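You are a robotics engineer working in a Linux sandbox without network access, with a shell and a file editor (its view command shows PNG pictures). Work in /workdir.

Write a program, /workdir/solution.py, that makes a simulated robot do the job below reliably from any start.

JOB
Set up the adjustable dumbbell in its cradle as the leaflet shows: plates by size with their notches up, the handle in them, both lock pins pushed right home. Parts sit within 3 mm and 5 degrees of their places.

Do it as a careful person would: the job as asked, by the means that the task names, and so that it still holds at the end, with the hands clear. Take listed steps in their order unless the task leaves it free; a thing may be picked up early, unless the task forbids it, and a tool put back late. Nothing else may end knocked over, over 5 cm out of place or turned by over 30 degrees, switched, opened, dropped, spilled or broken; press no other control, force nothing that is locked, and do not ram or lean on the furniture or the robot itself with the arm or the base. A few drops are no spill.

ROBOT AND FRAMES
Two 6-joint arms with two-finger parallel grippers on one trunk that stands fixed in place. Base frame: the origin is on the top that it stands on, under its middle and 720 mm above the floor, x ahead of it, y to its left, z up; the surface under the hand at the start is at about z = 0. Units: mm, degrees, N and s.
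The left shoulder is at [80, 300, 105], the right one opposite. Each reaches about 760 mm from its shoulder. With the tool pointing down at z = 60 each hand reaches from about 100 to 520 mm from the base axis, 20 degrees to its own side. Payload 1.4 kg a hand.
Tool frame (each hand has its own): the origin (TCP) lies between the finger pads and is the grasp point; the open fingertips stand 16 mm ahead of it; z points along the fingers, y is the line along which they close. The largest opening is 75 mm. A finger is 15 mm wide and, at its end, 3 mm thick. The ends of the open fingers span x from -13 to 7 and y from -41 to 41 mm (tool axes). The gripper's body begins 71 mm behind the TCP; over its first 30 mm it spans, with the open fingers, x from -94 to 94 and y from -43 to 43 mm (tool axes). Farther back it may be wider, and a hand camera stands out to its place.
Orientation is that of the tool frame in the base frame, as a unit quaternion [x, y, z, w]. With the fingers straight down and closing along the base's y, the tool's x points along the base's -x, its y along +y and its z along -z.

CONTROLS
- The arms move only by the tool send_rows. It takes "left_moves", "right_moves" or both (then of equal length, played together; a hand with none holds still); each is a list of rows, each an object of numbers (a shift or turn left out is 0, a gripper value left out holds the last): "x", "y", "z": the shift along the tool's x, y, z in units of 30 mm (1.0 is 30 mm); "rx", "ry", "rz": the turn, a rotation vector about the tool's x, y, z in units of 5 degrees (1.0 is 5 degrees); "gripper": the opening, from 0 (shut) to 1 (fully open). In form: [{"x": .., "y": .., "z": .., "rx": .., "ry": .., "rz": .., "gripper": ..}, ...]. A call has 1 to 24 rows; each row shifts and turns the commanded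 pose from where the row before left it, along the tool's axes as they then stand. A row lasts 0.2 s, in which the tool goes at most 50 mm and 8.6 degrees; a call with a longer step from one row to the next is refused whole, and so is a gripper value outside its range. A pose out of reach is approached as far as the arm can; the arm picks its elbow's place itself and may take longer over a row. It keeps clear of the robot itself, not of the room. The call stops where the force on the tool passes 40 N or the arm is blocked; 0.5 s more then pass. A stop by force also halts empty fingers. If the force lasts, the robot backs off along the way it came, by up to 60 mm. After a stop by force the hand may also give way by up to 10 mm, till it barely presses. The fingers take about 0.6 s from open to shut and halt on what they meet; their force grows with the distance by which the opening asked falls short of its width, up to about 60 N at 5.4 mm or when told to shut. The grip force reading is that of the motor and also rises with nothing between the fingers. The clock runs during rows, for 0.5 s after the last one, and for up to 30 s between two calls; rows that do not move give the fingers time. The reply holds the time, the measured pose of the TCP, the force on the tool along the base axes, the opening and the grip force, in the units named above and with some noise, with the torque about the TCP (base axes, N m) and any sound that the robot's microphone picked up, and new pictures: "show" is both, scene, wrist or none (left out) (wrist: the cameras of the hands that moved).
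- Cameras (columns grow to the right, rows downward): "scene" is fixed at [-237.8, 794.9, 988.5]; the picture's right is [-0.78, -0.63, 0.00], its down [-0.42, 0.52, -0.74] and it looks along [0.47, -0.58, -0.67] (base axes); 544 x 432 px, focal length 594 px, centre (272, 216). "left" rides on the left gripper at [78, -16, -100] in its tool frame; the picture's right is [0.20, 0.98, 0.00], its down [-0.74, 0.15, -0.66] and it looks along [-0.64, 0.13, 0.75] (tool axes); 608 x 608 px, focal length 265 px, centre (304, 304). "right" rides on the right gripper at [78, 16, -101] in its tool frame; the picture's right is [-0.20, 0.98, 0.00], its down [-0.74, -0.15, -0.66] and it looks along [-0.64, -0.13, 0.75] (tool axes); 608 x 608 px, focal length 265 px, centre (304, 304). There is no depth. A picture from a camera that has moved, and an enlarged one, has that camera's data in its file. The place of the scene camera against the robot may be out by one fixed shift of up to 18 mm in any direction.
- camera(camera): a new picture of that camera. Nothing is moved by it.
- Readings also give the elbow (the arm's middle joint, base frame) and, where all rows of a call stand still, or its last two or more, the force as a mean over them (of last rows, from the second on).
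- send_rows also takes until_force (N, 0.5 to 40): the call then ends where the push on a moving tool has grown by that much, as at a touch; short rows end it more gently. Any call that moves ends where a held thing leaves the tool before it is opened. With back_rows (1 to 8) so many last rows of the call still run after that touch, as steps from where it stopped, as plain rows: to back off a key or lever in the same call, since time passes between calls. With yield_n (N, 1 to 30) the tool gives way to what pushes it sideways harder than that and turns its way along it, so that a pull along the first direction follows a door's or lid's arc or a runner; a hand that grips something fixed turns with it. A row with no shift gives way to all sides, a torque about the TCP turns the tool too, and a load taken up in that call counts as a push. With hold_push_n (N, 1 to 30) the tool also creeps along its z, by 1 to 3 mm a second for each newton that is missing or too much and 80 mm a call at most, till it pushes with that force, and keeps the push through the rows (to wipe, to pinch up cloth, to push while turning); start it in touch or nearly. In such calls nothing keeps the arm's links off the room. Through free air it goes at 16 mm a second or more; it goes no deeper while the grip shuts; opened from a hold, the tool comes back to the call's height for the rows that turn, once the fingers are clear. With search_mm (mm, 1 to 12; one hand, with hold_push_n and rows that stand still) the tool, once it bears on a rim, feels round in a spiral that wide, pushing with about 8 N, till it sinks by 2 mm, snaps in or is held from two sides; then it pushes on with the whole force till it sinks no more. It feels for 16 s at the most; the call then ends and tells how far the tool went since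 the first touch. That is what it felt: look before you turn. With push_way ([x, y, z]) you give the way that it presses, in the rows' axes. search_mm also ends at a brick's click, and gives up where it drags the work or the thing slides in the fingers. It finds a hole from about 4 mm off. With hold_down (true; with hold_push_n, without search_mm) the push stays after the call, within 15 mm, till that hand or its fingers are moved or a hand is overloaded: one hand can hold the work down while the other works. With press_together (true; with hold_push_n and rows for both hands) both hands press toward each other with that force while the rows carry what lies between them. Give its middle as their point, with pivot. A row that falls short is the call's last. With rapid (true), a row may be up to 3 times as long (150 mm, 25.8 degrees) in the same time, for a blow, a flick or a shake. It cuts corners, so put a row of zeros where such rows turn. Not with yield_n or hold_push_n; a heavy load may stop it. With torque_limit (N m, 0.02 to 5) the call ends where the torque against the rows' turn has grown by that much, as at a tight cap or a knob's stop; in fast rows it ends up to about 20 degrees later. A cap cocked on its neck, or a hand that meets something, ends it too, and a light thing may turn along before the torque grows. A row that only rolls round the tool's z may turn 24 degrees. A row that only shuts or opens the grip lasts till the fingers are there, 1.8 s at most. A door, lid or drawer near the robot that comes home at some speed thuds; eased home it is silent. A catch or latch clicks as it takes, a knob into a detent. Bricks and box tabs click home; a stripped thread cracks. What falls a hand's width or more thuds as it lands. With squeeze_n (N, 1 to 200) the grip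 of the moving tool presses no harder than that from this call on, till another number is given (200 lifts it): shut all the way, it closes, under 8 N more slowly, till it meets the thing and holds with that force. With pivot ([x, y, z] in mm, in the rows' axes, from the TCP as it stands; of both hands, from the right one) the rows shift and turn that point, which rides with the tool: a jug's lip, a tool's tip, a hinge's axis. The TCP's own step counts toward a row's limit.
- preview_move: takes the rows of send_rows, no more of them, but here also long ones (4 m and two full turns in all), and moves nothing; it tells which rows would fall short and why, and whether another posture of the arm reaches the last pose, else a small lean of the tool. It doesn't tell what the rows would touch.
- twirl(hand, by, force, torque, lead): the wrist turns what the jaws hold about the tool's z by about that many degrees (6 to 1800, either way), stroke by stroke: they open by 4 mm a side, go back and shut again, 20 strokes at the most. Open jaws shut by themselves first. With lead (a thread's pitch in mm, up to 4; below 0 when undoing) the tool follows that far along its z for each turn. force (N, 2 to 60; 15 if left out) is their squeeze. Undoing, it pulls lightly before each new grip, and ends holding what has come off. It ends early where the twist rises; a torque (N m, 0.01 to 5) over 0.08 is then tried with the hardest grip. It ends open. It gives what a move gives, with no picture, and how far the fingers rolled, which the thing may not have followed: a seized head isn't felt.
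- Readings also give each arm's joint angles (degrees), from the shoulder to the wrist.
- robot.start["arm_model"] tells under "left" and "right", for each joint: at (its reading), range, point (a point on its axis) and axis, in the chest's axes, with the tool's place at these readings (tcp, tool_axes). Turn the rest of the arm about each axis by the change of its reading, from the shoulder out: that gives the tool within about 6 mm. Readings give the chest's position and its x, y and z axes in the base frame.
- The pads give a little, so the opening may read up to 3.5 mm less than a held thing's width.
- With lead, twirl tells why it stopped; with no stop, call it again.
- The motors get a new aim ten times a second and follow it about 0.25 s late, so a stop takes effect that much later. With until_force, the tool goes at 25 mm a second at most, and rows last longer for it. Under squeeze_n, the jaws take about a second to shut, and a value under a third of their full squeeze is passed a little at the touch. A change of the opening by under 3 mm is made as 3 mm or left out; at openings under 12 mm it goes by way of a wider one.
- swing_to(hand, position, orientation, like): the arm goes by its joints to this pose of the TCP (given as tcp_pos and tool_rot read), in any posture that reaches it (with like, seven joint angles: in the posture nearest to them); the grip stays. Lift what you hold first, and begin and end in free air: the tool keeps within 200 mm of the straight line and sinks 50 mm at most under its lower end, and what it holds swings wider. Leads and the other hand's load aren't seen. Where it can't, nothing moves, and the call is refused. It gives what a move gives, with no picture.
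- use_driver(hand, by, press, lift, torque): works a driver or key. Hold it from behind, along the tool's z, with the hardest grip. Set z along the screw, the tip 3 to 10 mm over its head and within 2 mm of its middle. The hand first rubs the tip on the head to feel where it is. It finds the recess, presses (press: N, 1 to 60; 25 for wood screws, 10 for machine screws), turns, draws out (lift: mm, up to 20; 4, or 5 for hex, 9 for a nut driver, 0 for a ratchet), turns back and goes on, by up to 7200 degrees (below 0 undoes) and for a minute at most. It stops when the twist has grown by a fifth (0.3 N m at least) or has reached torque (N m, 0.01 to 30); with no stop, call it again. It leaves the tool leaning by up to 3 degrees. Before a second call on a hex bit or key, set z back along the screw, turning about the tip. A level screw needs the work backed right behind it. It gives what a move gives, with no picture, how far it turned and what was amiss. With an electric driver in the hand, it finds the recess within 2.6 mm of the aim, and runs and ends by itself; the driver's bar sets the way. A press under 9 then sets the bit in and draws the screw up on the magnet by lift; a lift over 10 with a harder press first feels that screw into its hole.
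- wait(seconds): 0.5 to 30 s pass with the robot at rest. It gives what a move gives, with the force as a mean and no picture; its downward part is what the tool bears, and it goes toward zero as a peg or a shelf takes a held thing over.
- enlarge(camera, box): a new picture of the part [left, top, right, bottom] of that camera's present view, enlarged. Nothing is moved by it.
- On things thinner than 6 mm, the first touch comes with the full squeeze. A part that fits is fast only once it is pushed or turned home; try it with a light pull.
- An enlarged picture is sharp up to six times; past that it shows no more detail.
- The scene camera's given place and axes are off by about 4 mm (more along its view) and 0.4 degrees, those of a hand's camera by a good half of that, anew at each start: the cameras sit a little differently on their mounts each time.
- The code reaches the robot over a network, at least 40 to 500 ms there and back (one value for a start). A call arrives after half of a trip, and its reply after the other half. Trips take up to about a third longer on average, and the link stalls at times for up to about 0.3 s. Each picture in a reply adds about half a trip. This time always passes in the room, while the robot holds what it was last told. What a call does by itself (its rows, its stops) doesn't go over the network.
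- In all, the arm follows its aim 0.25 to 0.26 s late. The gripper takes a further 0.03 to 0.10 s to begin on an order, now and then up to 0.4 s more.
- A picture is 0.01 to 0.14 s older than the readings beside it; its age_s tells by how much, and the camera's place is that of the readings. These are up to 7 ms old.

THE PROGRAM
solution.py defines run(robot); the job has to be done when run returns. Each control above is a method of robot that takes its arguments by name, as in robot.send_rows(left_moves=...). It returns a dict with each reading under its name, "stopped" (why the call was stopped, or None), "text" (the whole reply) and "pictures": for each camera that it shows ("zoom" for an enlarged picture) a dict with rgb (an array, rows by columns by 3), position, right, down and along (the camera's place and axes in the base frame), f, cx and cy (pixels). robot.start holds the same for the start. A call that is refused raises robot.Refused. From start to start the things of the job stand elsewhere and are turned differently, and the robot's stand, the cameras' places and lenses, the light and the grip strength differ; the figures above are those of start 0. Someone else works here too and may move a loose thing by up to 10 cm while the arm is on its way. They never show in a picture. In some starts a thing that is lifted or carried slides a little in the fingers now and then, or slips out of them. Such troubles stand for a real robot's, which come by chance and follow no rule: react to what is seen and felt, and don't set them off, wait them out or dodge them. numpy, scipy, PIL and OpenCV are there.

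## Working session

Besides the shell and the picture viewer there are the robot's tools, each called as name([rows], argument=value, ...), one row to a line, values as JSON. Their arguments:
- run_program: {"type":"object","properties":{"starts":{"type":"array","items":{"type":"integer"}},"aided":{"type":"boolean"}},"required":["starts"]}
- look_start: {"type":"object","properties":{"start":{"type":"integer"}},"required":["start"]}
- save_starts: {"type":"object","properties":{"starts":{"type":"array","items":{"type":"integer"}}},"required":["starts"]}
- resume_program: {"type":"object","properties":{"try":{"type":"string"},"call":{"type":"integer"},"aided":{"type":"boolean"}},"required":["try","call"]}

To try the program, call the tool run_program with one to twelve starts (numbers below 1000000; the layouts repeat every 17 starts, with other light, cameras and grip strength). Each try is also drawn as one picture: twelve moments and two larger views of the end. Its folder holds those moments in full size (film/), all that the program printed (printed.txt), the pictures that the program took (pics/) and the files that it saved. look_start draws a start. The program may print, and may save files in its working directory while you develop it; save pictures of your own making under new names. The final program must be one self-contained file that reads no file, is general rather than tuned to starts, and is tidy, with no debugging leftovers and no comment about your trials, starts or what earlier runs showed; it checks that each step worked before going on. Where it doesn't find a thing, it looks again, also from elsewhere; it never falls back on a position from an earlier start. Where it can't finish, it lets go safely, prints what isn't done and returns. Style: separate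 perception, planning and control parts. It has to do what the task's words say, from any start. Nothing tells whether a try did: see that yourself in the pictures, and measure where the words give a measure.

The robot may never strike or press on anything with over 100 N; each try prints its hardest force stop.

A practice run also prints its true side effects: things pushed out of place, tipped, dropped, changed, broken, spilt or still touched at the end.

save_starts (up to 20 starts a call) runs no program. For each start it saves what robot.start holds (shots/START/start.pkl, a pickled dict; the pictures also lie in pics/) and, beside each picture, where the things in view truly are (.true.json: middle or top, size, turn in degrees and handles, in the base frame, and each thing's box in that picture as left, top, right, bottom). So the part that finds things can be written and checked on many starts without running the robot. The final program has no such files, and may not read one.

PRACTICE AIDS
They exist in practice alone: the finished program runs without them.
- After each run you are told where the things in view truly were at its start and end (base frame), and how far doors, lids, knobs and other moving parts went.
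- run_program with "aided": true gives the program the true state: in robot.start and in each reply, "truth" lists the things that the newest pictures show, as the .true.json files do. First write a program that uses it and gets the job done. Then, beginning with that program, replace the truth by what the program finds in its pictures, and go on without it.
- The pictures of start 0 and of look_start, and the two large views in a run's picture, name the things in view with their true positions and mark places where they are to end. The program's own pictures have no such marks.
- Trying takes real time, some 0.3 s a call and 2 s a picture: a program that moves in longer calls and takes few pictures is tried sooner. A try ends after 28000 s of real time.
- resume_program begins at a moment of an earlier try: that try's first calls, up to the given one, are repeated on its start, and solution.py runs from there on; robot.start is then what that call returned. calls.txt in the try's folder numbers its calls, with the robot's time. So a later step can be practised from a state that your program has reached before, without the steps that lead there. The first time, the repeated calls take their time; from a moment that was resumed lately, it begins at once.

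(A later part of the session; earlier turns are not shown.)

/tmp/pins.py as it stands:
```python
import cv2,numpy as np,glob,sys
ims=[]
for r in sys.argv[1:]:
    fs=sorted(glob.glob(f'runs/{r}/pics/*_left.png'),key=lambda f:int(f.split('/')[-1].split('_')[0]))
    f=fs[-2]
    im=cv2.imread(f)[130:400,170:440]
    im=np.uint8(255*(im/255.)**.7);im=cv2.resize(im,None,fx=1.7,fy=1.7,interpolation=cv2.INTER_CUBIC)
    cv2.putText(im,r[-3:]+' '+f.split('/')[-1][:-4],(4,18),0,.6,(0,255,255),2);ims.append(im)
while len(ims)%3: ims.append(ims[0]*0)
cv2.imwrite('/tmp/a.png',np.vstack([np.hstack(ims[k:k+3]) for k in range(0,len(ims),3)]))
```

View /tmp/a.png

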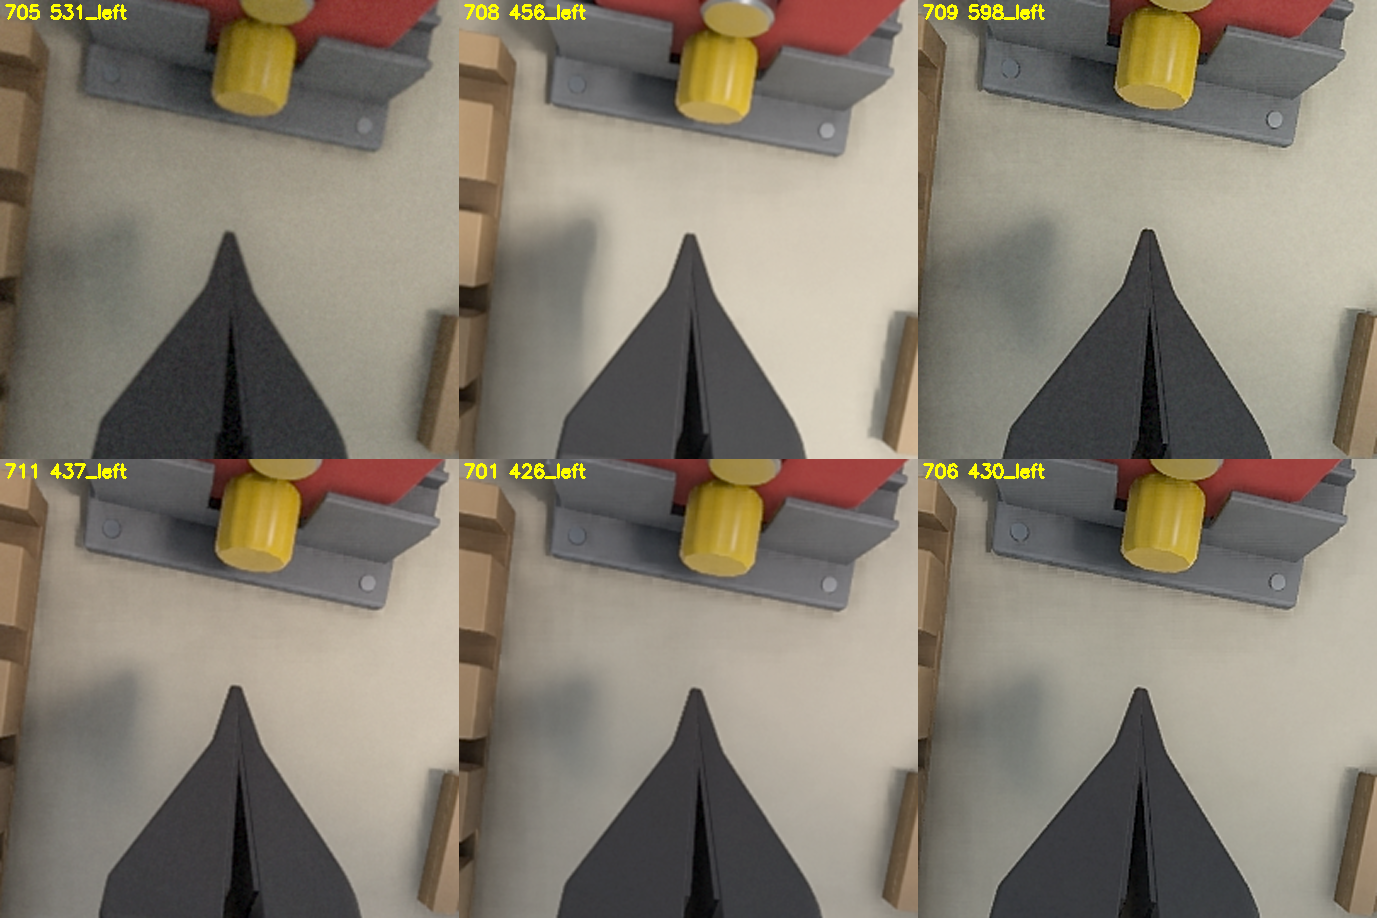

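run_program(starts=[713,714,715,716,717,730,731,732,733,734,742,759], aided=false)

```text
start 713: the program ran to its end; ended at 788 s after 442 calls; force stops 0; side effects: none; picture: runs/058_start713/film.png
truly, at the start (base frame, mm): large weight plate middle [455.0, 312.0, 57.0], turned -90.0 degrees; large weight plate middle [455.0, 198.0, 57.0], turned -90.0 degrees; medium weight plate middle [455.0, 350.0, 51.0], turned -90.0 degrees; medium weight plate middle [455.0, 236.0, 51.0], turned -90.0 degrees; small weight plate middle [455.0, 160.0, 45.0], turned -90.0 degrees; small weight plate middle [455.0, 274.0, 45.0], turned -90.0 degrees; lock pin middle [230.0, 268.0, 12.0], turned -1.0 degrees; large weight plate middle [455.0, -390.0, 57.0], turned -90.0 degrees; large weight plate middle [455.0, -276.0, 57.0], turned -90.0 degrees; medium weight plate middle [455.0, -238.0, 51.0], turned -90.0 degrees; medium weight plate middle [455.0, -352.0, 51.0], turned -90.0 degrees; small weight plate middle [455.0, -200.0, 45.0], turned -90.0 degrees; small weight plate middle [455.0, -314.0, 45.0], turned -90.0 degrees; lock pin middle [230.0, -308.0, 12.0], turned -179.0 degrees; dumbbell handle middle [229.0, -9.0, 40.0], turned -94.0 degrees; steel handle weight middle [230.0, 495.0, 50.0], turned -90.0 degrees
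truly, at the end (base frame, mm): large weight plate middle [350.0, 64.0, 62.0], turned -90.0 degrees; large weight plate middle [350.0, 78.0, 62.0], turned -90.0 degrees; medium weight plate middle [350.0, 91.0, 62.0], turned -90.0 degrees; medium weight plate middle [350.0, 105.0, 62.0], turned -90.0 degrees; small weight plate middle [350.0, 132.0, 62.0], turned -90.0 degrees; small weight plate middle [350.0, 119.0, 62.0], turned -90.0 degrees; lock pin middle [349.0, 100.0, 35.0], turned -180.0 degrees; large weight plate middle [350.0, -104.0, 62.0], turned -90.0 degrees; large weight plate middle [351.0, -117.0, 62.0], turned -90.0 degrees; medium weight plate middle [351.0, -145.0, 62.0], turned -90.0 degrees; medium weight plate middle [351.0, -131.0, 62.0], turned -90.0 degrees; small weight plate middle [350.0, -172.0, 62.0], turned -90.0 degrees; small weight plate middle [351.0, -159.0, 62.0], turned -90.0 degrees; lock pin middle [351.0, -140.0, 35.0], turned 180.0 degrees; dumbbell handle middle [350.0, -20.0, 62.0], turned -90.0 degrees; dumbbell leaflet middle [629.0, -20.0, 133.0], turned -90.0 degrees
The dumbbell is set up.

start 714: the program ran to its end; ended at 902 s after 428 calls; force stops 0; side effects: none; picture: runs/058_start714/film.png
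truly, at the start (base frame, mm): large weight plate middle [455.0, 312.0, 57.0], turned -90.0 degrees; large weight plate middle [455.0, 198.0, 57.0], turned -90.0 degrees; medium weight plate middle [455.0, 350.0, 51.0], turned -90.0 degrees; medium weight plate middle [455.0, 236.0, 51.0], turned -90.0 degrees; small weight plate middle [455.0, 160.0, 45.0], turned -90.0 degrees; small weight plate middle [455.0, 274.0, 45.0], turned -90.0 degrees; lock pin middle [230.0, 268.0, 12.0], turned -1.0 degrees; large weight plate middle [455.0, -390.0, 57.0], turned -90.0 degrees; large weight plate middle [455.0, -276.0, 57.0], turned -90.0 degrees; medium weight plate middle [455.0, -238.0, 51.0], turned -90.0 degrees; medium weight plate middle [455.0, -352.0, 51.0], turned -90.0 degrees; small weight plate middle [455.0, -200.0, 45.0], turned -90.0 degrees; small weight plate middle [455.0, -314.0, 45.0], turned -90.0 degrees; lock pin middle [230.0, -308.0, 12.0], turned -179.0 degrees; dumbbell handle middle [182.0, -49.0, 40.0], turned -88.0 degrees; steel handle weight middle [230.0, 495.0, 50.0], turned -90.0 degrees
truly, at the end (base frame, mm): large weight plate middle [350.0, 64.0, 62.0], turned -90.0 degrees; large weight plate middle [350.0, 77.0, 62.0], turned -90.0 degrees; medium weight plate middle [350.0, 91.0, 62.0], turned -90.0 degrees; medium weight plate middle [350.0, 105.0, 62.0], turned -90.0 degrees; small weight plate middle [350.0, 132.0, 62.0], turned -90.0 degrees; small weight plate middle [350.0, 119.0, 62.0], turned -90.0 degrees; lock pin middle [350.0, 100.0, 35.0], turned -180.0 degrees; large weight plate middle [351.0, -104.0, 62.0], turned -90.0 degrees; large weight plate middle [350.0, -117.0, 62.0], turned -90.0 degrees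; medium weight plate middle [350.0, -145.0, 62.0], turned -90.0 degrees; medium weight plate middle [350.0, -132.0, 62.0], turned -90.0 degrees; small weight plate middle [350.0, -172.0, 62.0], turned -90.0 degrees; small weight plate middle [350.0, -159.0, 62.0], turned -90.0 degrees; lock pin middle [350.0, -140.0, 35.0], turned 0.0 degrees; dumbbell handle middle [350.0, -20.0, 62.0], turned -90.0 degrees; dumbbell leaflet middle [629.0, -20.0, 133.0], turned -90.0 degrees
The dumbbell is set up.

start 715: the program ran to its end; ended at 999 s after 429 calls; force stops 0; side effects: none; picture: runs/058_start715/film.png
truly, at the start (base frame, mm): large weight plate middle [455.0, 312.0, 57.0], turned -90.0 degrees; large weight plate middle [455.0, 198.0, 57.0], turned -90.0 degrees; medium weight plate middle [455.0, 350.0, 51.0], turned -90.0 degrees; medium weight plate middle [455.0, 236.0, 51.0], turned -90.0 degrees; small weight plate middle [455.0, 160.0, 45.0], turned -90.0 degrees; small weight plate middle [455.0, 274.0, 45.0], turned -90.0 degrees; lock pin middle [230.0, 268.0, 12.0], turned -1.0 degrees; large weight plate middle [455.0, -390.0, 57.0], turned -90.0 degrees; large weight plate middle [455.0, -276.0, 57.0], turned -90.0 degrees; medium weight plate middle [455.0, -238.0, 51.0], turned -90.0 degrees; medium weight plate middle [455.0, -352.0, 51.0], turned -90.0 degrees; small weight plate middle [455.0, -200.0, 45.0], turned -90.0 degrees; small weight plate middle [455.0, -314.0, 45.0], turned -90.0 degrees; lock pin middle [230.0, -308.0, 12.0], turned -179.0 degrees; dumbbell handle middle [189.0, -31.0, 40.0], turned -65.0 degrees; steel handle weight middle [230.0, 495.0, 50.0], turned -90.0 degrees
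truly, at the end (base frame, mm): large weight plate middle [350.0, 64.0, 62.0], turned -90.0 degrees; large weight plate middle [351.0, 78.0, 62.0], turned -90.0 degrees; medium weight plate middle [350.0, 91.0, 62.0], turned -90.0 degrees; medium weight plate middle [350.0, 105.0, 62.0], turned -90.0 degrees; small weight plate middle [350.0, 132.0, 62.0], turned -90.0 degrees; small weight plate middle [350.0, 119.0, 62.0], turned -90.0 degrees; lock pin middle [350.0, 100.0, 35.0], turned 0.0 degrees; large weight plate middle [350.0, -104.0, 62.0], turned -90.0 degrees; large weight plate middle [350.0, -117.0, 62.0], turned -90.0 degrees; medium weight plate middle [349.0, -145.0, 62.0], turned -90.0 degrees; medium weight plate middle [350.0, -131.0, 62.0], turned -90.0 degrees; small weight plate middle [350.0, -172.0, 62.0], turned -90.0 degrees; small weight plate middle [350.0, -159.0, 62.0], turned -90.0 degrees; lock pin middle [350.0, -140.0, 35.0], turned -180.0 degrees; dumbbell handle middle [350.0, -20.0, 62.0], turned -90.0 degrees; dumbbell leaflet middle [620.0, -36.0, 133.0], turned -91.0 degrees
The dumbbell is set up.

start 716: the program ran to its end; ended at 820 s after 449 calls; force stops 0; side effects: none; picture: runs/058_start716/film.png
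truly, at the start (base frame, mm): large weight plate middle [455.0, 262.0, 57.0], turned -90.0 degrees; large weight plate middle [455.0, 148.0, 57.0], turned -90.0 degrees; medium weight plate middle [455.0, 300.0, 51.0], turned -90.0 degrees; medium weight plate middle [455.0, 186.0, 51.0], turned -90.0 degrees; small weight plate middle [455.0, 110.0, 45.0], turned -90.0 degrees; small weight plate middle [455.0, 224.0, 45.0], turned -90.0 degrees; lock pin middle [230.0, 218.0, 12.0], turned -1.0 degrees; large weight plate middle [455.0, -440.0, 57.0], turned -90.0 degrees; large weight plate middle [455.0, -326.0, 57.0], turned -90.0 degrees; medium weight plate middle [455.0, -288.0, 51.0], turned -90.0 degrees; medium weight plate middle [455.0, -402.0, 51.0], turned -90.0 degrees; small weight plate middle [455.0, -250.0, 45.0], turned -90.0 degrees; small weight plate middle [455.0, -364.0, 45.0], turned -90.0 degrees; lock pin middle [230.0, -358.0, 12.0], turned -179.0 degrees; dumbbell handle middle [249.0, -92.0, 40.0], turned 87.0 degrees; steel handle weight middle [230.0, 445.0, 50.0], turned -90.0 degrees
truly, at the end (base frame, mm): large weight plate middle [350.0, 14.0, 62.0], turned -90.0 degrees; large weight plate middle [349.0, 27.0, 62.0], turned -90.0 degrees; medium weight plate middle [350.0, 42.0, 62.0], turned -90.0 degrees; medium weight plate middle [349.0, 55.0, 62.0], turned -90.0 degrees; small weight plate middle [350.0, 82.0, 62.0], turned -90.0 degrees; small weight plate middle [350.0, 69.0, 62.0], turned -90.0 degrees; lock pin middle [349.0, 50.0, 35.0], turned -180.0 degrees; large weight plate middle [350.0, -154.0, 62.0], turned -90.0 degrees; large weight plate middle [350.0, -167.0, 62.0], turned -90.0 degrees; medium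 weight plate middle [350.0, -195.0, 62.0], turned -90.0 degrees; medium weight plate middle [350.0, -181.0, 62.0], turned -90.0 degrees; small weight plate middle [350.0, -222.0, 62.0], turned -90.0 degrees; small weight plate middle [350.0, -209.0, 62.0], turned -90.0 degrees; lock pin middle [350.0, -190.0, 35.0], turned 0.0 degrees; dumbbell handle middle [350.0, -70.0, 62.0], turned 90.0 degrees; dumbbell leaflet middle [626.0, -145.0, 133.0], turned -91.0 degrees
The dumbbell is set up.

start 717: the program ran to its end; ended at 790 s after 423 calls; force stops 0; side effects: none; picture: runs/058_start717/film.png
truly, at the start (base frame, mm): large weight plate middle [455.0, 312.0, 57.0], turned -90.0 degrees; large weight plate middle [455.0, 198.0, 57.0], turned -90.0 degrees; medium weight plate middle [455.0, 350.0, 51.0], turned -90.0 degrees; medium weight plate middle [455.0, 236.0, 51.0], turned -90.0 degrees; small weight plate middle [455.0, 160.0, 45.0], turned -90.0 degrees; small weight plate middle [455.0, 274.0, 45.0], turned -90.0 degrees; lock pin middle [230.0, 268.0, 12.0], turned -1.0 degrees; large weight plate middle [455.0, -390.0, 57.0], turned -90.0 degrees; large weight plate middle [455.0, -276.0, 57.0], turned -90.0 degrees; medium weight plate middle [455.0, -238.0, 51.0], turned -90.0 degrees; medium weight plate middle [455.0, -352.0, 51.0], turned -90.0 degrees; small weight plate middle [455.0, -200.0, 45.0], turned -90.0 degrees; small weight plate middle [455.0, -314.0, 45.0], turned -90.0 degrees; lock pin middle [230.0, -308.0, 12.0], turned -179.0 degrees; dumbbell handle middle [203.0, -51.0, 40.0], turned 68.0 degrees; steel handle weight middle [230.0, 495.0, 50.0], turned -90.0 degrees
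truly, at the end (base frame, mm): large weight plate middle [350.0, 64.0, 62.0], turned -90.0 degrees; large weight plate middle [350.0, 77.0, 62.0], turned -90.0 degrees; medium weight plate middle [350.0, 91.0, 62.0], turned -90.0 degrees; medium weight plate middle [350.0, 105.0, 62.0], turned -90.0 degrees; small weight plate middle [350.0, 132.0, 62.0], turned -90.0 degrees; small weight plate middle [350.0, 119.0, 62.0], turned -90.0 degrees; lock pin middle [351.0, 100.0, 35.0], turned 0.0 degrees; large weight plate middle [350.0, -104.0, 62.0], turned -90.0 degrees; large weight plate middle [351.0, -117.0, 62.0], turned -90.0 degrees; medium weight plate middle [350.0, -145.0, 62.0], turned -90.0 degrees; medium weight plate middle [350.0, -131.0, 62.0], turned -90.0 degrees; small weight plate middle [350.0, -172.0, 62.0], turned -90.0 degrees; small weight plate middle [349.0, -159.0, 62.0], turned -90.0 degrees; lock pin middle [350.0, -140.0, 35.0], turned 180.0 degrees; dumbbell handle middle [350.0, -20.0, 62.0], turned 90.0 degrees; dumbbell leaflet middle [629.0, -20.0, 133.0], turned -90.0 degrees
The dumbbell is set up.

start 730: the program ran to its end; ended at 870 s after 449 calls; force stops 0; side effects: none; picture: runs/058_start730/film.png
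truly, at the start (base frame, mm): large weight plate middle [455.0, 312.0, 57.0], turned -90.0 degrees; large weight plate middle [455.0, 198.0, 57.0], turned -90.0 degrees; medium weight plate middle [455.0, 350.0, 51.0], turned -90.0 degrees; medium weight plate middle [455.0, 236.0, 51.0], turned -90.0 degrees; small weight plate middle [455.0, 160.0, 45.0], turned -90.0 degrees; small weight plate middle [455.0, 274.0, 45.0], turned -90.0 degrees; lock pin middle [230.0, 268.0, 12.0], turned -1.0 degrees; large weight plate middle [455.0, -390.0, 57.0], turned -90.0 degrees; large weight plate middle [455.0, -276.0, 57.0], turned -90.0 degrees; medium weight plate middle [455.0, -238.0, 51.0], turned -90.0 degrees; medium weight plate middle [455.0, -352.0, 51.0], turned -90.0 degrees; small weight plate middle [455.0, -200.0, 45.0], turned -90.0 degrees; small weight plate middle [455.0, -314.0, 45.0], turned -90.0 degrees; lock pin middle [230.0, -308.0, 12.0], turned -179.0 degrees; dumbbell handle middle [229.0, -9.0, 40.0], turned -94.0 degrees; steel handle weight middle [230.0, 495.0, 50.0], turned -90.0 degrees
truly, at the end (base frame, mm): large weight plate middle [350.0, 64.0, 62.0], turned -90.0 degrees; large weight plate middle [350.0, 78.0, 62.0], turned -90.0 degrees; medium weight plate middle [350.0, 91.0, 62.0], turned -90.0 degrees; medium weight plate middle [350.0, 105.0, 62.0], turned -90.0 degrees; small weight plate middle [350.0, 132.0, 62.0], turned -90.0 degrees; small weight plate middle [350.0, 119.0, 62.0], turned -90.0 degrees; lock pin middle [351.0, 100.0, 35.0], turned 0.0 degrees; large weight plate middle [349.0, -104.0, 62.0], turned -90.0 degrees; large weight plate middle [351.0, -117.0, 62.0], turned -90.0 degrees; medium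 weight plate middle [350.0, -145.0, 62.0], turned -90.0 degrees; medium weight plate middle [350.0, -131.0, 62.0], turned -90.0 degrees; small weight plate middle [349.0, -172.0, 62.0], turned -90.0 degrees; small weight plate middle [350.0, -159.0, 62.0], turned -90.0 degrees; lock pin middle [350.0, -140.0, 35.0], turned 180.0 degrees; dumbbell handle middle [350.0, -20.0, 62.0], turned -90.0 degrees; dumbbell leaflet middle [629.0, -20.0, 133.0], turned -90.0 degrees
Trouble: the blue plate slipped out of the fingers.
The dumbbell is set up.

start 731: the program ran to its end; ended at 806 s after 439 calls; force stops 0; side effects: none; picture: runs/058_start731/film.png
truly, at the start (base frame, mm): large weight plate middle [455.0, 312.0, 57.0], turned -90.0 degrees; large weight plate middle [455.0, 198.0, 57.0], turned -90.0 degrees; medium weight plate middle [455.0, 350.0, 51.0], turned -90.0 degrees; medium weight plate middle [455.0, 236.0, 51.0], turned -90.0 degrees; small weight plate middle [455.0, 160.0, 45.0], turned -90.0 degrees; small weight plate middle [455.0, 274.0, 45.0], turned -90.0 degrees; lock pin middle [230.0, 268.0, 12.0], turned -1.0 degrees; large weight plate middle [455.0, -390.0, 57.0], turned -90.0 degrees; large weight plate middle [455.0, -276.0, 57.0], turned -90.0 degrees; medium weight plate middle [455.0, -238.0, 51.0], turned -90.0 degrees; medium weight plate middle [455.0, -352.0, 51.0], turned -90.0 degrees; small weight plate middle [455.0, -200.0, 45.0], turned -90.0 degrees; small weight plate middle [455.0, -314.0, 45.0], turned -90.0 degrees; lock pin middle [230.0, -308.0, 12.0], turned -179.0 degrees; dumbbell handle middle [182.0, -49.0, 40.0], turned -88.0 degrees; steel handle weight middle [230.0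, 495.0, 50.0], turned -90.0 degrees
truly, at the end (base frame, mm): large weight plate middle [350.0, 64.0, 62.0], turned -90.0 degrees; large weight plate middle [350.0, 77.0, 62.0], turned -90.0 degrees; medium weight plate middle [349.0, 91.0, 62.0], turned -90.0 degrees; medium weight plate middle [350.0, 105.0, 62.0], turned -90.0 degrees; small weight plate middle [350.0, 132.0, 62.0], turned -90.0 degrees; small weight plate middle [350.0, 119.0, 62.0], turned -90.0 degrees; lock pin middle [350.0, 100.0, 35.0], turned 0.0 degrees; large weight plate middle [350.0, -104.0, 62.0], turned -90.0 degrees; large weight plate middle [350.0, -118.0, 62.0], turned -90.0 degrees; medium weight plate middle [350.0, -145.0, 62.0], turned -90.0 degrees; medium weight plate middle [350.0, -131.0, 62.0], turned -90.0 degrees; small weight plate middle [349.0, -172.0, 62.0], turned -90.0 degrees; small weight plate middle [350.0, -159.0, 62.0], turned -90.0 degrees; lock pin middle [350.0, -140.0, 35.0], turned 180.0 degrees; dumbbell handle middle [350.0, -20.0, 62.0], turned -90.0 degrees; dumbbell leaflet middle [629.0, -20.0, 133.0], turned -90.0 degrees
The dumbbell is set up.

start 732: the program ran to its end; ended at 1063 s after 570 calls; force stops 0; side effects: none; picture: runs/058_start732/film.png
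truly, at the start (base frame, mm): large weight plate middle [455.0, 312.0, 57.0], turned -90.0 degrees; large weight plate middle [455.0, 198.0, 57.0], turned -90.0 degrees; medium weight plate middle [455.0, 350.0, 51.0], turned -90.0 degrees; medium weight plate middle [455.0, 236.0, 51.0], turned -90.0 degrees; small weight plate middle [455.0, 160.0, 45.0], turned -90.0 degrees; small weight plate middle [455.0, 274.0, 45.0], turned -90.0 degrees; lock pin middle [230.0, 268.0, 12.0], turned -1.0 degrees; large weight plate middle [455.0, -390.0, 57.0], turned -90.0 degrees; large weight plate middle [455.0, -276.0, 57.0], turned -90.0 degrees; medium weight plate middle [455.0, -238.0, 51.0], turned -90.0 degrees; medium weight plate middle [455.0, -352.0, 51.0], turned -90.0 degrees; small weight plate middle [455.0, -200.0, 45.0], turned -90.0 degrees; small weight plate middle [455.0, -314.0, 45.0], turned -90.0 degrees; lock pin middle [230.0, -308.0, 12.0], turned -179.0 degrees; dumbbell handle middle [189.0, -31.0, 40.0], turned -65.0 degrees; steel handle weight middle [230.0, 495.0, 50.0], turned -90.0 degrees
truly, at the end (base frame, mm): large weight plate middle [349.0, 63.0, 62.0], turned 90.0 degrees; large weight plate middle [349.0, 77.0, 62.0], turned -90.0 degrees; medium weight plate middle [349.0, 91.0, 62.0], turned -90.0 degrees; medium weight plate middle [349.0, 105.0, 62.0], turned -90.0 degrees; small weight plate middle [349.0, 132.0, 62.0], turned -90.0 degrees; small weight plate middle [349.0, 119.0, 62.0], turned -90.0 degrees; lock pin middle [349.0, 100.0, 35.0], turned 0.0 degrees; large weight plate middle [349.0, -104.0, 62.0], turned -90.0 degrees; large weight plate middle [350.0, -117.0, 62.0], turned -90.0 degrees; medium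 weight plate middle [350.0, -145.0, 62.0], turned -90.0 degrees; medium weight plate middle [350.0, -131.0, 62.0], turned 90.0 degrees; small weight plate middle [349.0, -172.0, 62.0], turned -90.0 degrees; small weight plate middle [350.0, -159.0, 62.0], turned -90.0 degrees; lock pin middle [350.0, -140.0, 35.0], turned 180.0 degrees; dumbbell handle middle [350.0, -20.0, 62.0], turned -90.0 degrees; dumbbell leaflet middle [620.0, -36.0, 133.0], turned -91.0 degrees
Trouble: the blue plate slipped out of the fingers.
Trouble: the black plate slipped out of the fingers.
The dumbbell is set up.

start 733: the program ran to its end; ended at 1040 s after 526 calls; force stops 0; side effects: none; picture: runs/058_start733/film.png
truly, at the start (base frame, mm): large weight plate middle [455.0, 262.0, 57.0], turned -90.0 degrees; large weight plate middle [455.0, 148.0, 57.0], turned -90.0 degrees; medium weight plate middle [455.0, 300.0, 51.0], turned -90.0 degrees; medium weight plate middle [455.0, 186.0, 51.0], turned -90.0 degrees; small weight plate middle [455.0, 110.0, 45.0], turned -90.0 degrees; small weight plate middle [455.0, 224.0, 45.0], turned -90.0 degrees; lock pin middle [230.0, 218.0, 12.0], turned -1.0 degrees; large weight plate middle [455.0, -440.0, 57.0], turned -90.0 degrees; large weight plate middle [455.0, -326.0, 57.0], turned -90.0 degrees; medium weight plate middle [455.0, -288.0, 51.0], turned -90.0 degrees; medium weight plate middle [455.0, -402.0, 51.0], turned -90.0 degrees; small weight plate middle [455.0, -250.0, 45.0], turned -90.0 degrees; small weight plate middle [455.0, -364.0, 45.0], turned -90.0 degrees; lock pin middle [230.0, -358.0, 12.0], turned -179.0 degrees; dumbbell handle middle [249.0, -92.0, 40.0],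 turned 87.0 degrees; steel handle weight middle [230.0, 445.0, 50.0], turned -90.0 degrees
truly, at the end (base frame, mm): large weight plate middle [350.0, 14.0, 62.0], turned 90.0 degrees; large weight plate middle [351.0, 27.0, 62.0], turned -90.0 degrees; medium weight plate middle [351.0, 41.0, 62.0], turned -90.0 degrees; medium weight plate middle [350.0, 55.0, 62.0], turned -90.0 degrees; small weight plate middle [350.0, 82.0, 62.0], turned 90.0 degrees; small weight plate middle [350.0, 69.0, 62.0], turned -90.0 degrees; large weight plate middle [350.0, -154.0, 62.0], turned -90.0 degrees; large weight plate middle [350.0, -167.0, 62.0], turned -90.0 degrees; medium weight plate middle [350.0, -195.0, 62.0], turned -90.0 degrees; medium weight plate middle [350.0, -181.0, 62.0], turned -90.0 degrees; small weight plate middle [350.0, -222.0, 62.0], turned -90.0 degrees; small weight plate middle [350.0, -209.0, 62.0], turned -90.0 degrees; lock pin middle [349.0, -190.0, 35.0], turned 0.0 degrees; dumbbell handle middle [350.0, -70.0, 62.0], turned 90.0 degrees; dumbbell leaflet middle [626.0, -145.0, 133.0], turned -91.0 degrees; steel handle weight middle [230.0, 445.0, 50.0], turned -90.0 degrees
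Trouble: the red plate slipped out of the fingers.
Trouble: the black plate slipped out of the fingers.
The dumbbell is set up.

start 734: the program ran to its end; ended at 764 s after 423 calls; force stops 0; side effects: none; picture: runs/058_start734/film.png
truly, at the start (base frame, mm): large weight plate middle [455.0, 312.0, 57.0], turned -90.0 degrees; large weight plate middle [455.0, 198.0, 57.0], turned -90.0 degrees; medium weight plate middle [455.0, 350.0, 51.0], turned -90.0 degrees; medium weight plate middle [455.0, 236.0, 51.0], turned -90.0 degrees; small weight plate middle [455.0, 160.0, 45.0], turned -90.0 degrees; small weight plate middle [455.0, 274.0, 45.0], turned -90.0 degrees; lock pin middle [230.0, 268.0, 12.0], turned -1.0 degrees; large weight plate middle [455.0, -390.0, 57.0], turned -90.0 degrees; large weight plate middle [455.0, -276.0, 57.0], turned -90.0 degrees; medium weight plate middle [455.0, -238.0, 51.0], turned -90.0 degrees; medium weight plate middle [455.0, -352.0, 51.0], turned -90.0 degrees; small weight plate middle [455.0, -200.0, 45.0], turned -90.0 degrees; small weight plate middle [455.0, -314.0, 45.0], turned -90.0 degrees; lock pin middle [230.0, -308.0, 12.0], turned -179.0 degrees; dumbbell handle middle [203.0, -51.0, 40.0], turned 68.0 degrees; steel handle weight middle [230.0, 495.0, 50.0], turned -90.0 degrees
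truly, at the end (base frame, mm): large weight plate middle [350.0, 64.0, 62.0], turned -90.0 degrees; large weight plate middle [350.0, 77.0, 62.0], turned -90.0 degrees; medium weight plate middle [350.0, 91.0, 62.0], turned -90.0 degrees; medium weight plate middle [350.0, 105.0, 62.0], turned -90.0 degrees; small weight plate middle [350.0, 132.0, 62.0], turned -90.0 degrees; small weight plate middle [350.0, 119.0, 62.0], turned -90.0 degrees; lock pin middle [350.0, 100.0, 35.0], turned 0.0 degrees; large weight plate middle [349.0, -104.0, 62.0], turned -90.0 degrees; large weight plate middle [350.0, -117.0, 62.0], turned -90.0 degrees; medium weight plate middle [350.0, -145.0, 62.0], turned -90.0 degrees; medium weight plate middle [349.0, -131.0, 62.0], turned -90.0 degrees; small weight plate middle [349.0, -172.0, 62.0], turned -90.0 degrees; small weight plate middle [349.0, -159.0, 62.0], turned -90.0 degrees; lock pin middle [350.0, -140.0, 35.0], turned 180.0 degrees; dumbbell handle middle [350.0, -20.0, 62.0], turned 90.0 degrees; dumbbell leaflet middle [629.0, -20.0, 133.0], turned -90.0 degrees
The dumbbell is set up.

start 742: the program ran to its end; ended at 791 s after 457 calls; force stops 0; side effects: none; picture: runs/058_start742/film.png
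truly, at the start (base frame, mm): large weight plate middle [455.0, 212.0, 57.0], turned -90.0 degrees; large weight plate middle [455.0, 98.0, 57.0], turned -90.0 degrees; medium weight plate middle [455.0, 250.0, 51.0], turned -90.0 degrees; medium weight plate middle [455.0, 136.0, 51.0], turned -90.0 degrees; small weight plate middle [455.0, 60.0, 45.0], turned -90.0 degrees; small weight plate middle [455.0, 174.0, 45.0], turned -90.0 degrees; lock pin middle [230.0, 168.0, 12.0], turned -1.0 degrees; large weight plate middle [455.0, -490.0, 57.0], turned -90.0 degrees; large weight plate middle [455.0, -376.0, 57.0], turned -90.0 degrees; medium weight plate middle [455.0, -338.0, 51.0], turned -90.0 degrees; medium weight plate middle [455.0, -452.0, 51.0], turned -90.0 degrees; small weight plate middle [455.0, -300.0, 45.0], turned -90.0 degrees; small weight plate middle [455.0, -414.0, 45.0], turned -90.0 degrees; lock pin middle [230.0, -408.0, 12.0], turned -179.0 degrees; dumbbell handle middle [140.0, -50.0, 40.0], turned 96.0 degrees; white rope cord middle [417.0, 465.0, 3.0]
truly, at the end (base frame, mm): large weight plate middle [350.0, -36.0, 62.0], turned -90.0 degrees; large weight plate middle [350.0, -23.0, 62.0], turned -90.0 degrees; medium weight plate middle [350.0, -9.0, 62.0], turned -90.0 degrees; medium weight plate middle [350.0, 5.0, 62.0], turned -90.0 degrees; small weight plate middle [350.0, 32.0, 62.0], turned -90.0 degrees; small weight plate middle [350.0, 19.0, 62.0], turned -90.0 degrees; lock pin middle [351.0, 0.0, 35.0], turned 0.0 degrees; large weight plate middle [350.0, -204.0, 62.0], turned -90.0 degrees; large weight plate middle [350.0, -217.0, 62.0], turned -90.0 degrees; medium weight plate middle [350.0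, -245.0, 62.0], turned -90.0 degrees; medium weight plate middle [350.0, -231.0, 62.0], turned -90.0 degrees; small weight plate middle [350.0, -272.0, 62.0], turned -90.0 degrees; small weight plate middle [350.0, -259.0, 62.0], turned -90.0 degrees; lock pin middle [349.0, -240.0, 35.0], turned 0.0 degrees; dumbbell handle middle [350.0, -120.0, 62.0], turned 90.0 degrees; dumbbell leaflet middle [626.0, -136.0, 133.0], turned -88.0 degrees
The dumbbell is set up.

start 759: the program ran to its end; ended at 1045 s after 522 calls; force stops 0; side effects: none; picture: runs/058_start759/film.png
truly, at the start (base frame, mm): large weight plate middle [455.0, 212.0, 57.0], turned -90.0 degrees; large weight plate middle [455.0, 98.0, 57.0], turned -90.0 degrees; medium weight plate middle [455.0, 250.0, 51.0], turned -90.0 degrees; medium weight plate middle [455.0, 136.0, 51.0], turned -90.0 degrees; small weight plate middle [455.0, 60.0, 45.0], turned -90.0 degrees; small weight plate middle [455.0, 174.0, 45.0], turned -90.0 degrees; lock pin middle [230.0, 168.0, 12.0], turned -1.0 degrees; large weight plate middle [455.0, -490.0, 57.0], turned -90.0 degrees; large weight plate middle [455.0, -376.0, 57.0], turned -90.0 degrees; medium weight plate middle [455.0, -338.0, 51.0], turned -90.0 degrees; medium weight plate middle [455.0, -452.0, 51.0], turned -90.0 degrees; small weight plate middle [455.0, -300.0, 45.0], turned -90.0 degrees; small weight plate middle [455.0, -414.0, 45.0], turned -90.0 degrees; lock pin middle [230.0, -408.0, 12.0], turned -179.0 degrees; dumbbell handle middle [140.0, -50.0, 40.0], turned 96.0 degrees; white rope cord middle [417.0, 465.0, 3.0]
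truly, at the end (base frame, mm): large weight plate middle [350.0, -36.0, 62.0], turned -90.0 degrees; large weight plate middle [350.0, -23.0, 62.0], turned -90.0 degrees; medium weight plate middle [350.0, -9.0, 62.0], turned -90.0 degrees; medium weight plate middle [350.0, 5.0, 62.0], turned -90.0 degrees; small weight plate middle [350.0, 32.0, 62.0], turned -90.0 degrees; small weight plate middle [350.0, 19.0, 62.0], turned -90.0 degrees; large weight plate middle [350.0, -204.0, 62.0], turned -90.0 degrees; large weight plate middle [349.0, -217.0, 62.0], turned -90.0 degrees; medium weight plate middle [350.0, -245.0, 62.0], turned -90.0 degrees; medium weight plate middle [350.0, -231.0, 62.0], turned 90.0 degrees; small weight plate middle [350.0, -272.0, 62.0], turned -90.0 degrees; small weight plate middle [350.0, -259.0, 62.0], turned -90.0 degrees; lock pin middle [350.0, -240.0, 35.0], turned 0.0 degrees; dumbbell handle middle [350.0, -120.0, 62.0], turned 90.0 degrees; dumbbell leaflet middle [626.0, -136.0, 133.0], turned -88.0 degrees; steel handle weight middle [230.0, 395.0, 50.0], turned -90.0 degrees
Trouble: the blue plate slipped out of the fingers.
Trouble: the blue plate slipped out of the fingers.
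The dumbbell is set up.
```

```bash
cd /workdir; cmp solution.py dev/clean_057.py && cmp solution.py runs/058_start759/solution.py && cmp solution.py runs/057_start701/solution.py && echo "same file in both runs"; python3 /tmp/pins.py 058_start733 058_start759 058_start742; cat runs/05[78]_start*/printed.txt | sed -E 's/(red|blue|black) plate/plate/' | sort | uniq -c; echo; echo "tries with a slip:"; grep -l slipped runs/05[78]_start*/printed.txt | wc -l; python3 -c "
s=[*range(701,718),730,731,732,733,734,742,759];print(len(s),sorted({k%17 for k in s}))"; awk 'length>120' solution.py | wc -l
```

```text
same file in both runs
     24 The dumbbell is set up.
      1 Trouble: the handle does not go into the notches.
      3 Trouble: the handle is not where it was.
      1 Trouble: the plate is not where it was.
     17 Trouble: the plate slipped out of the fingers.

tries with a slip:
9
24 [0, 1, 2, 3, 4, 5, 6, 7, 8, 9, 10, 11, 12, 13, 14, 15, 16]
0
```

View /tmp/a.png

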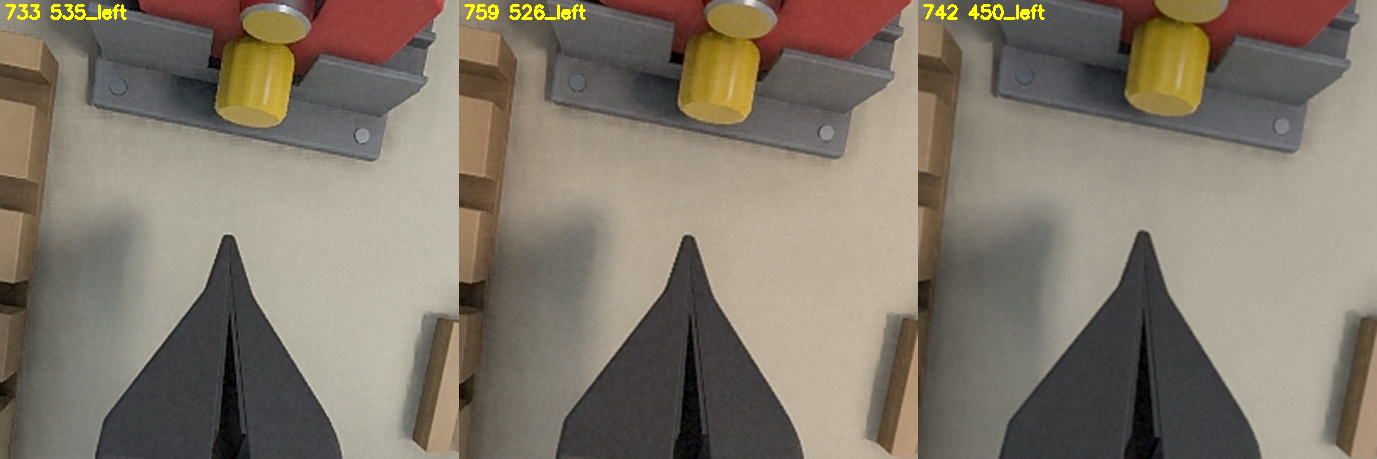

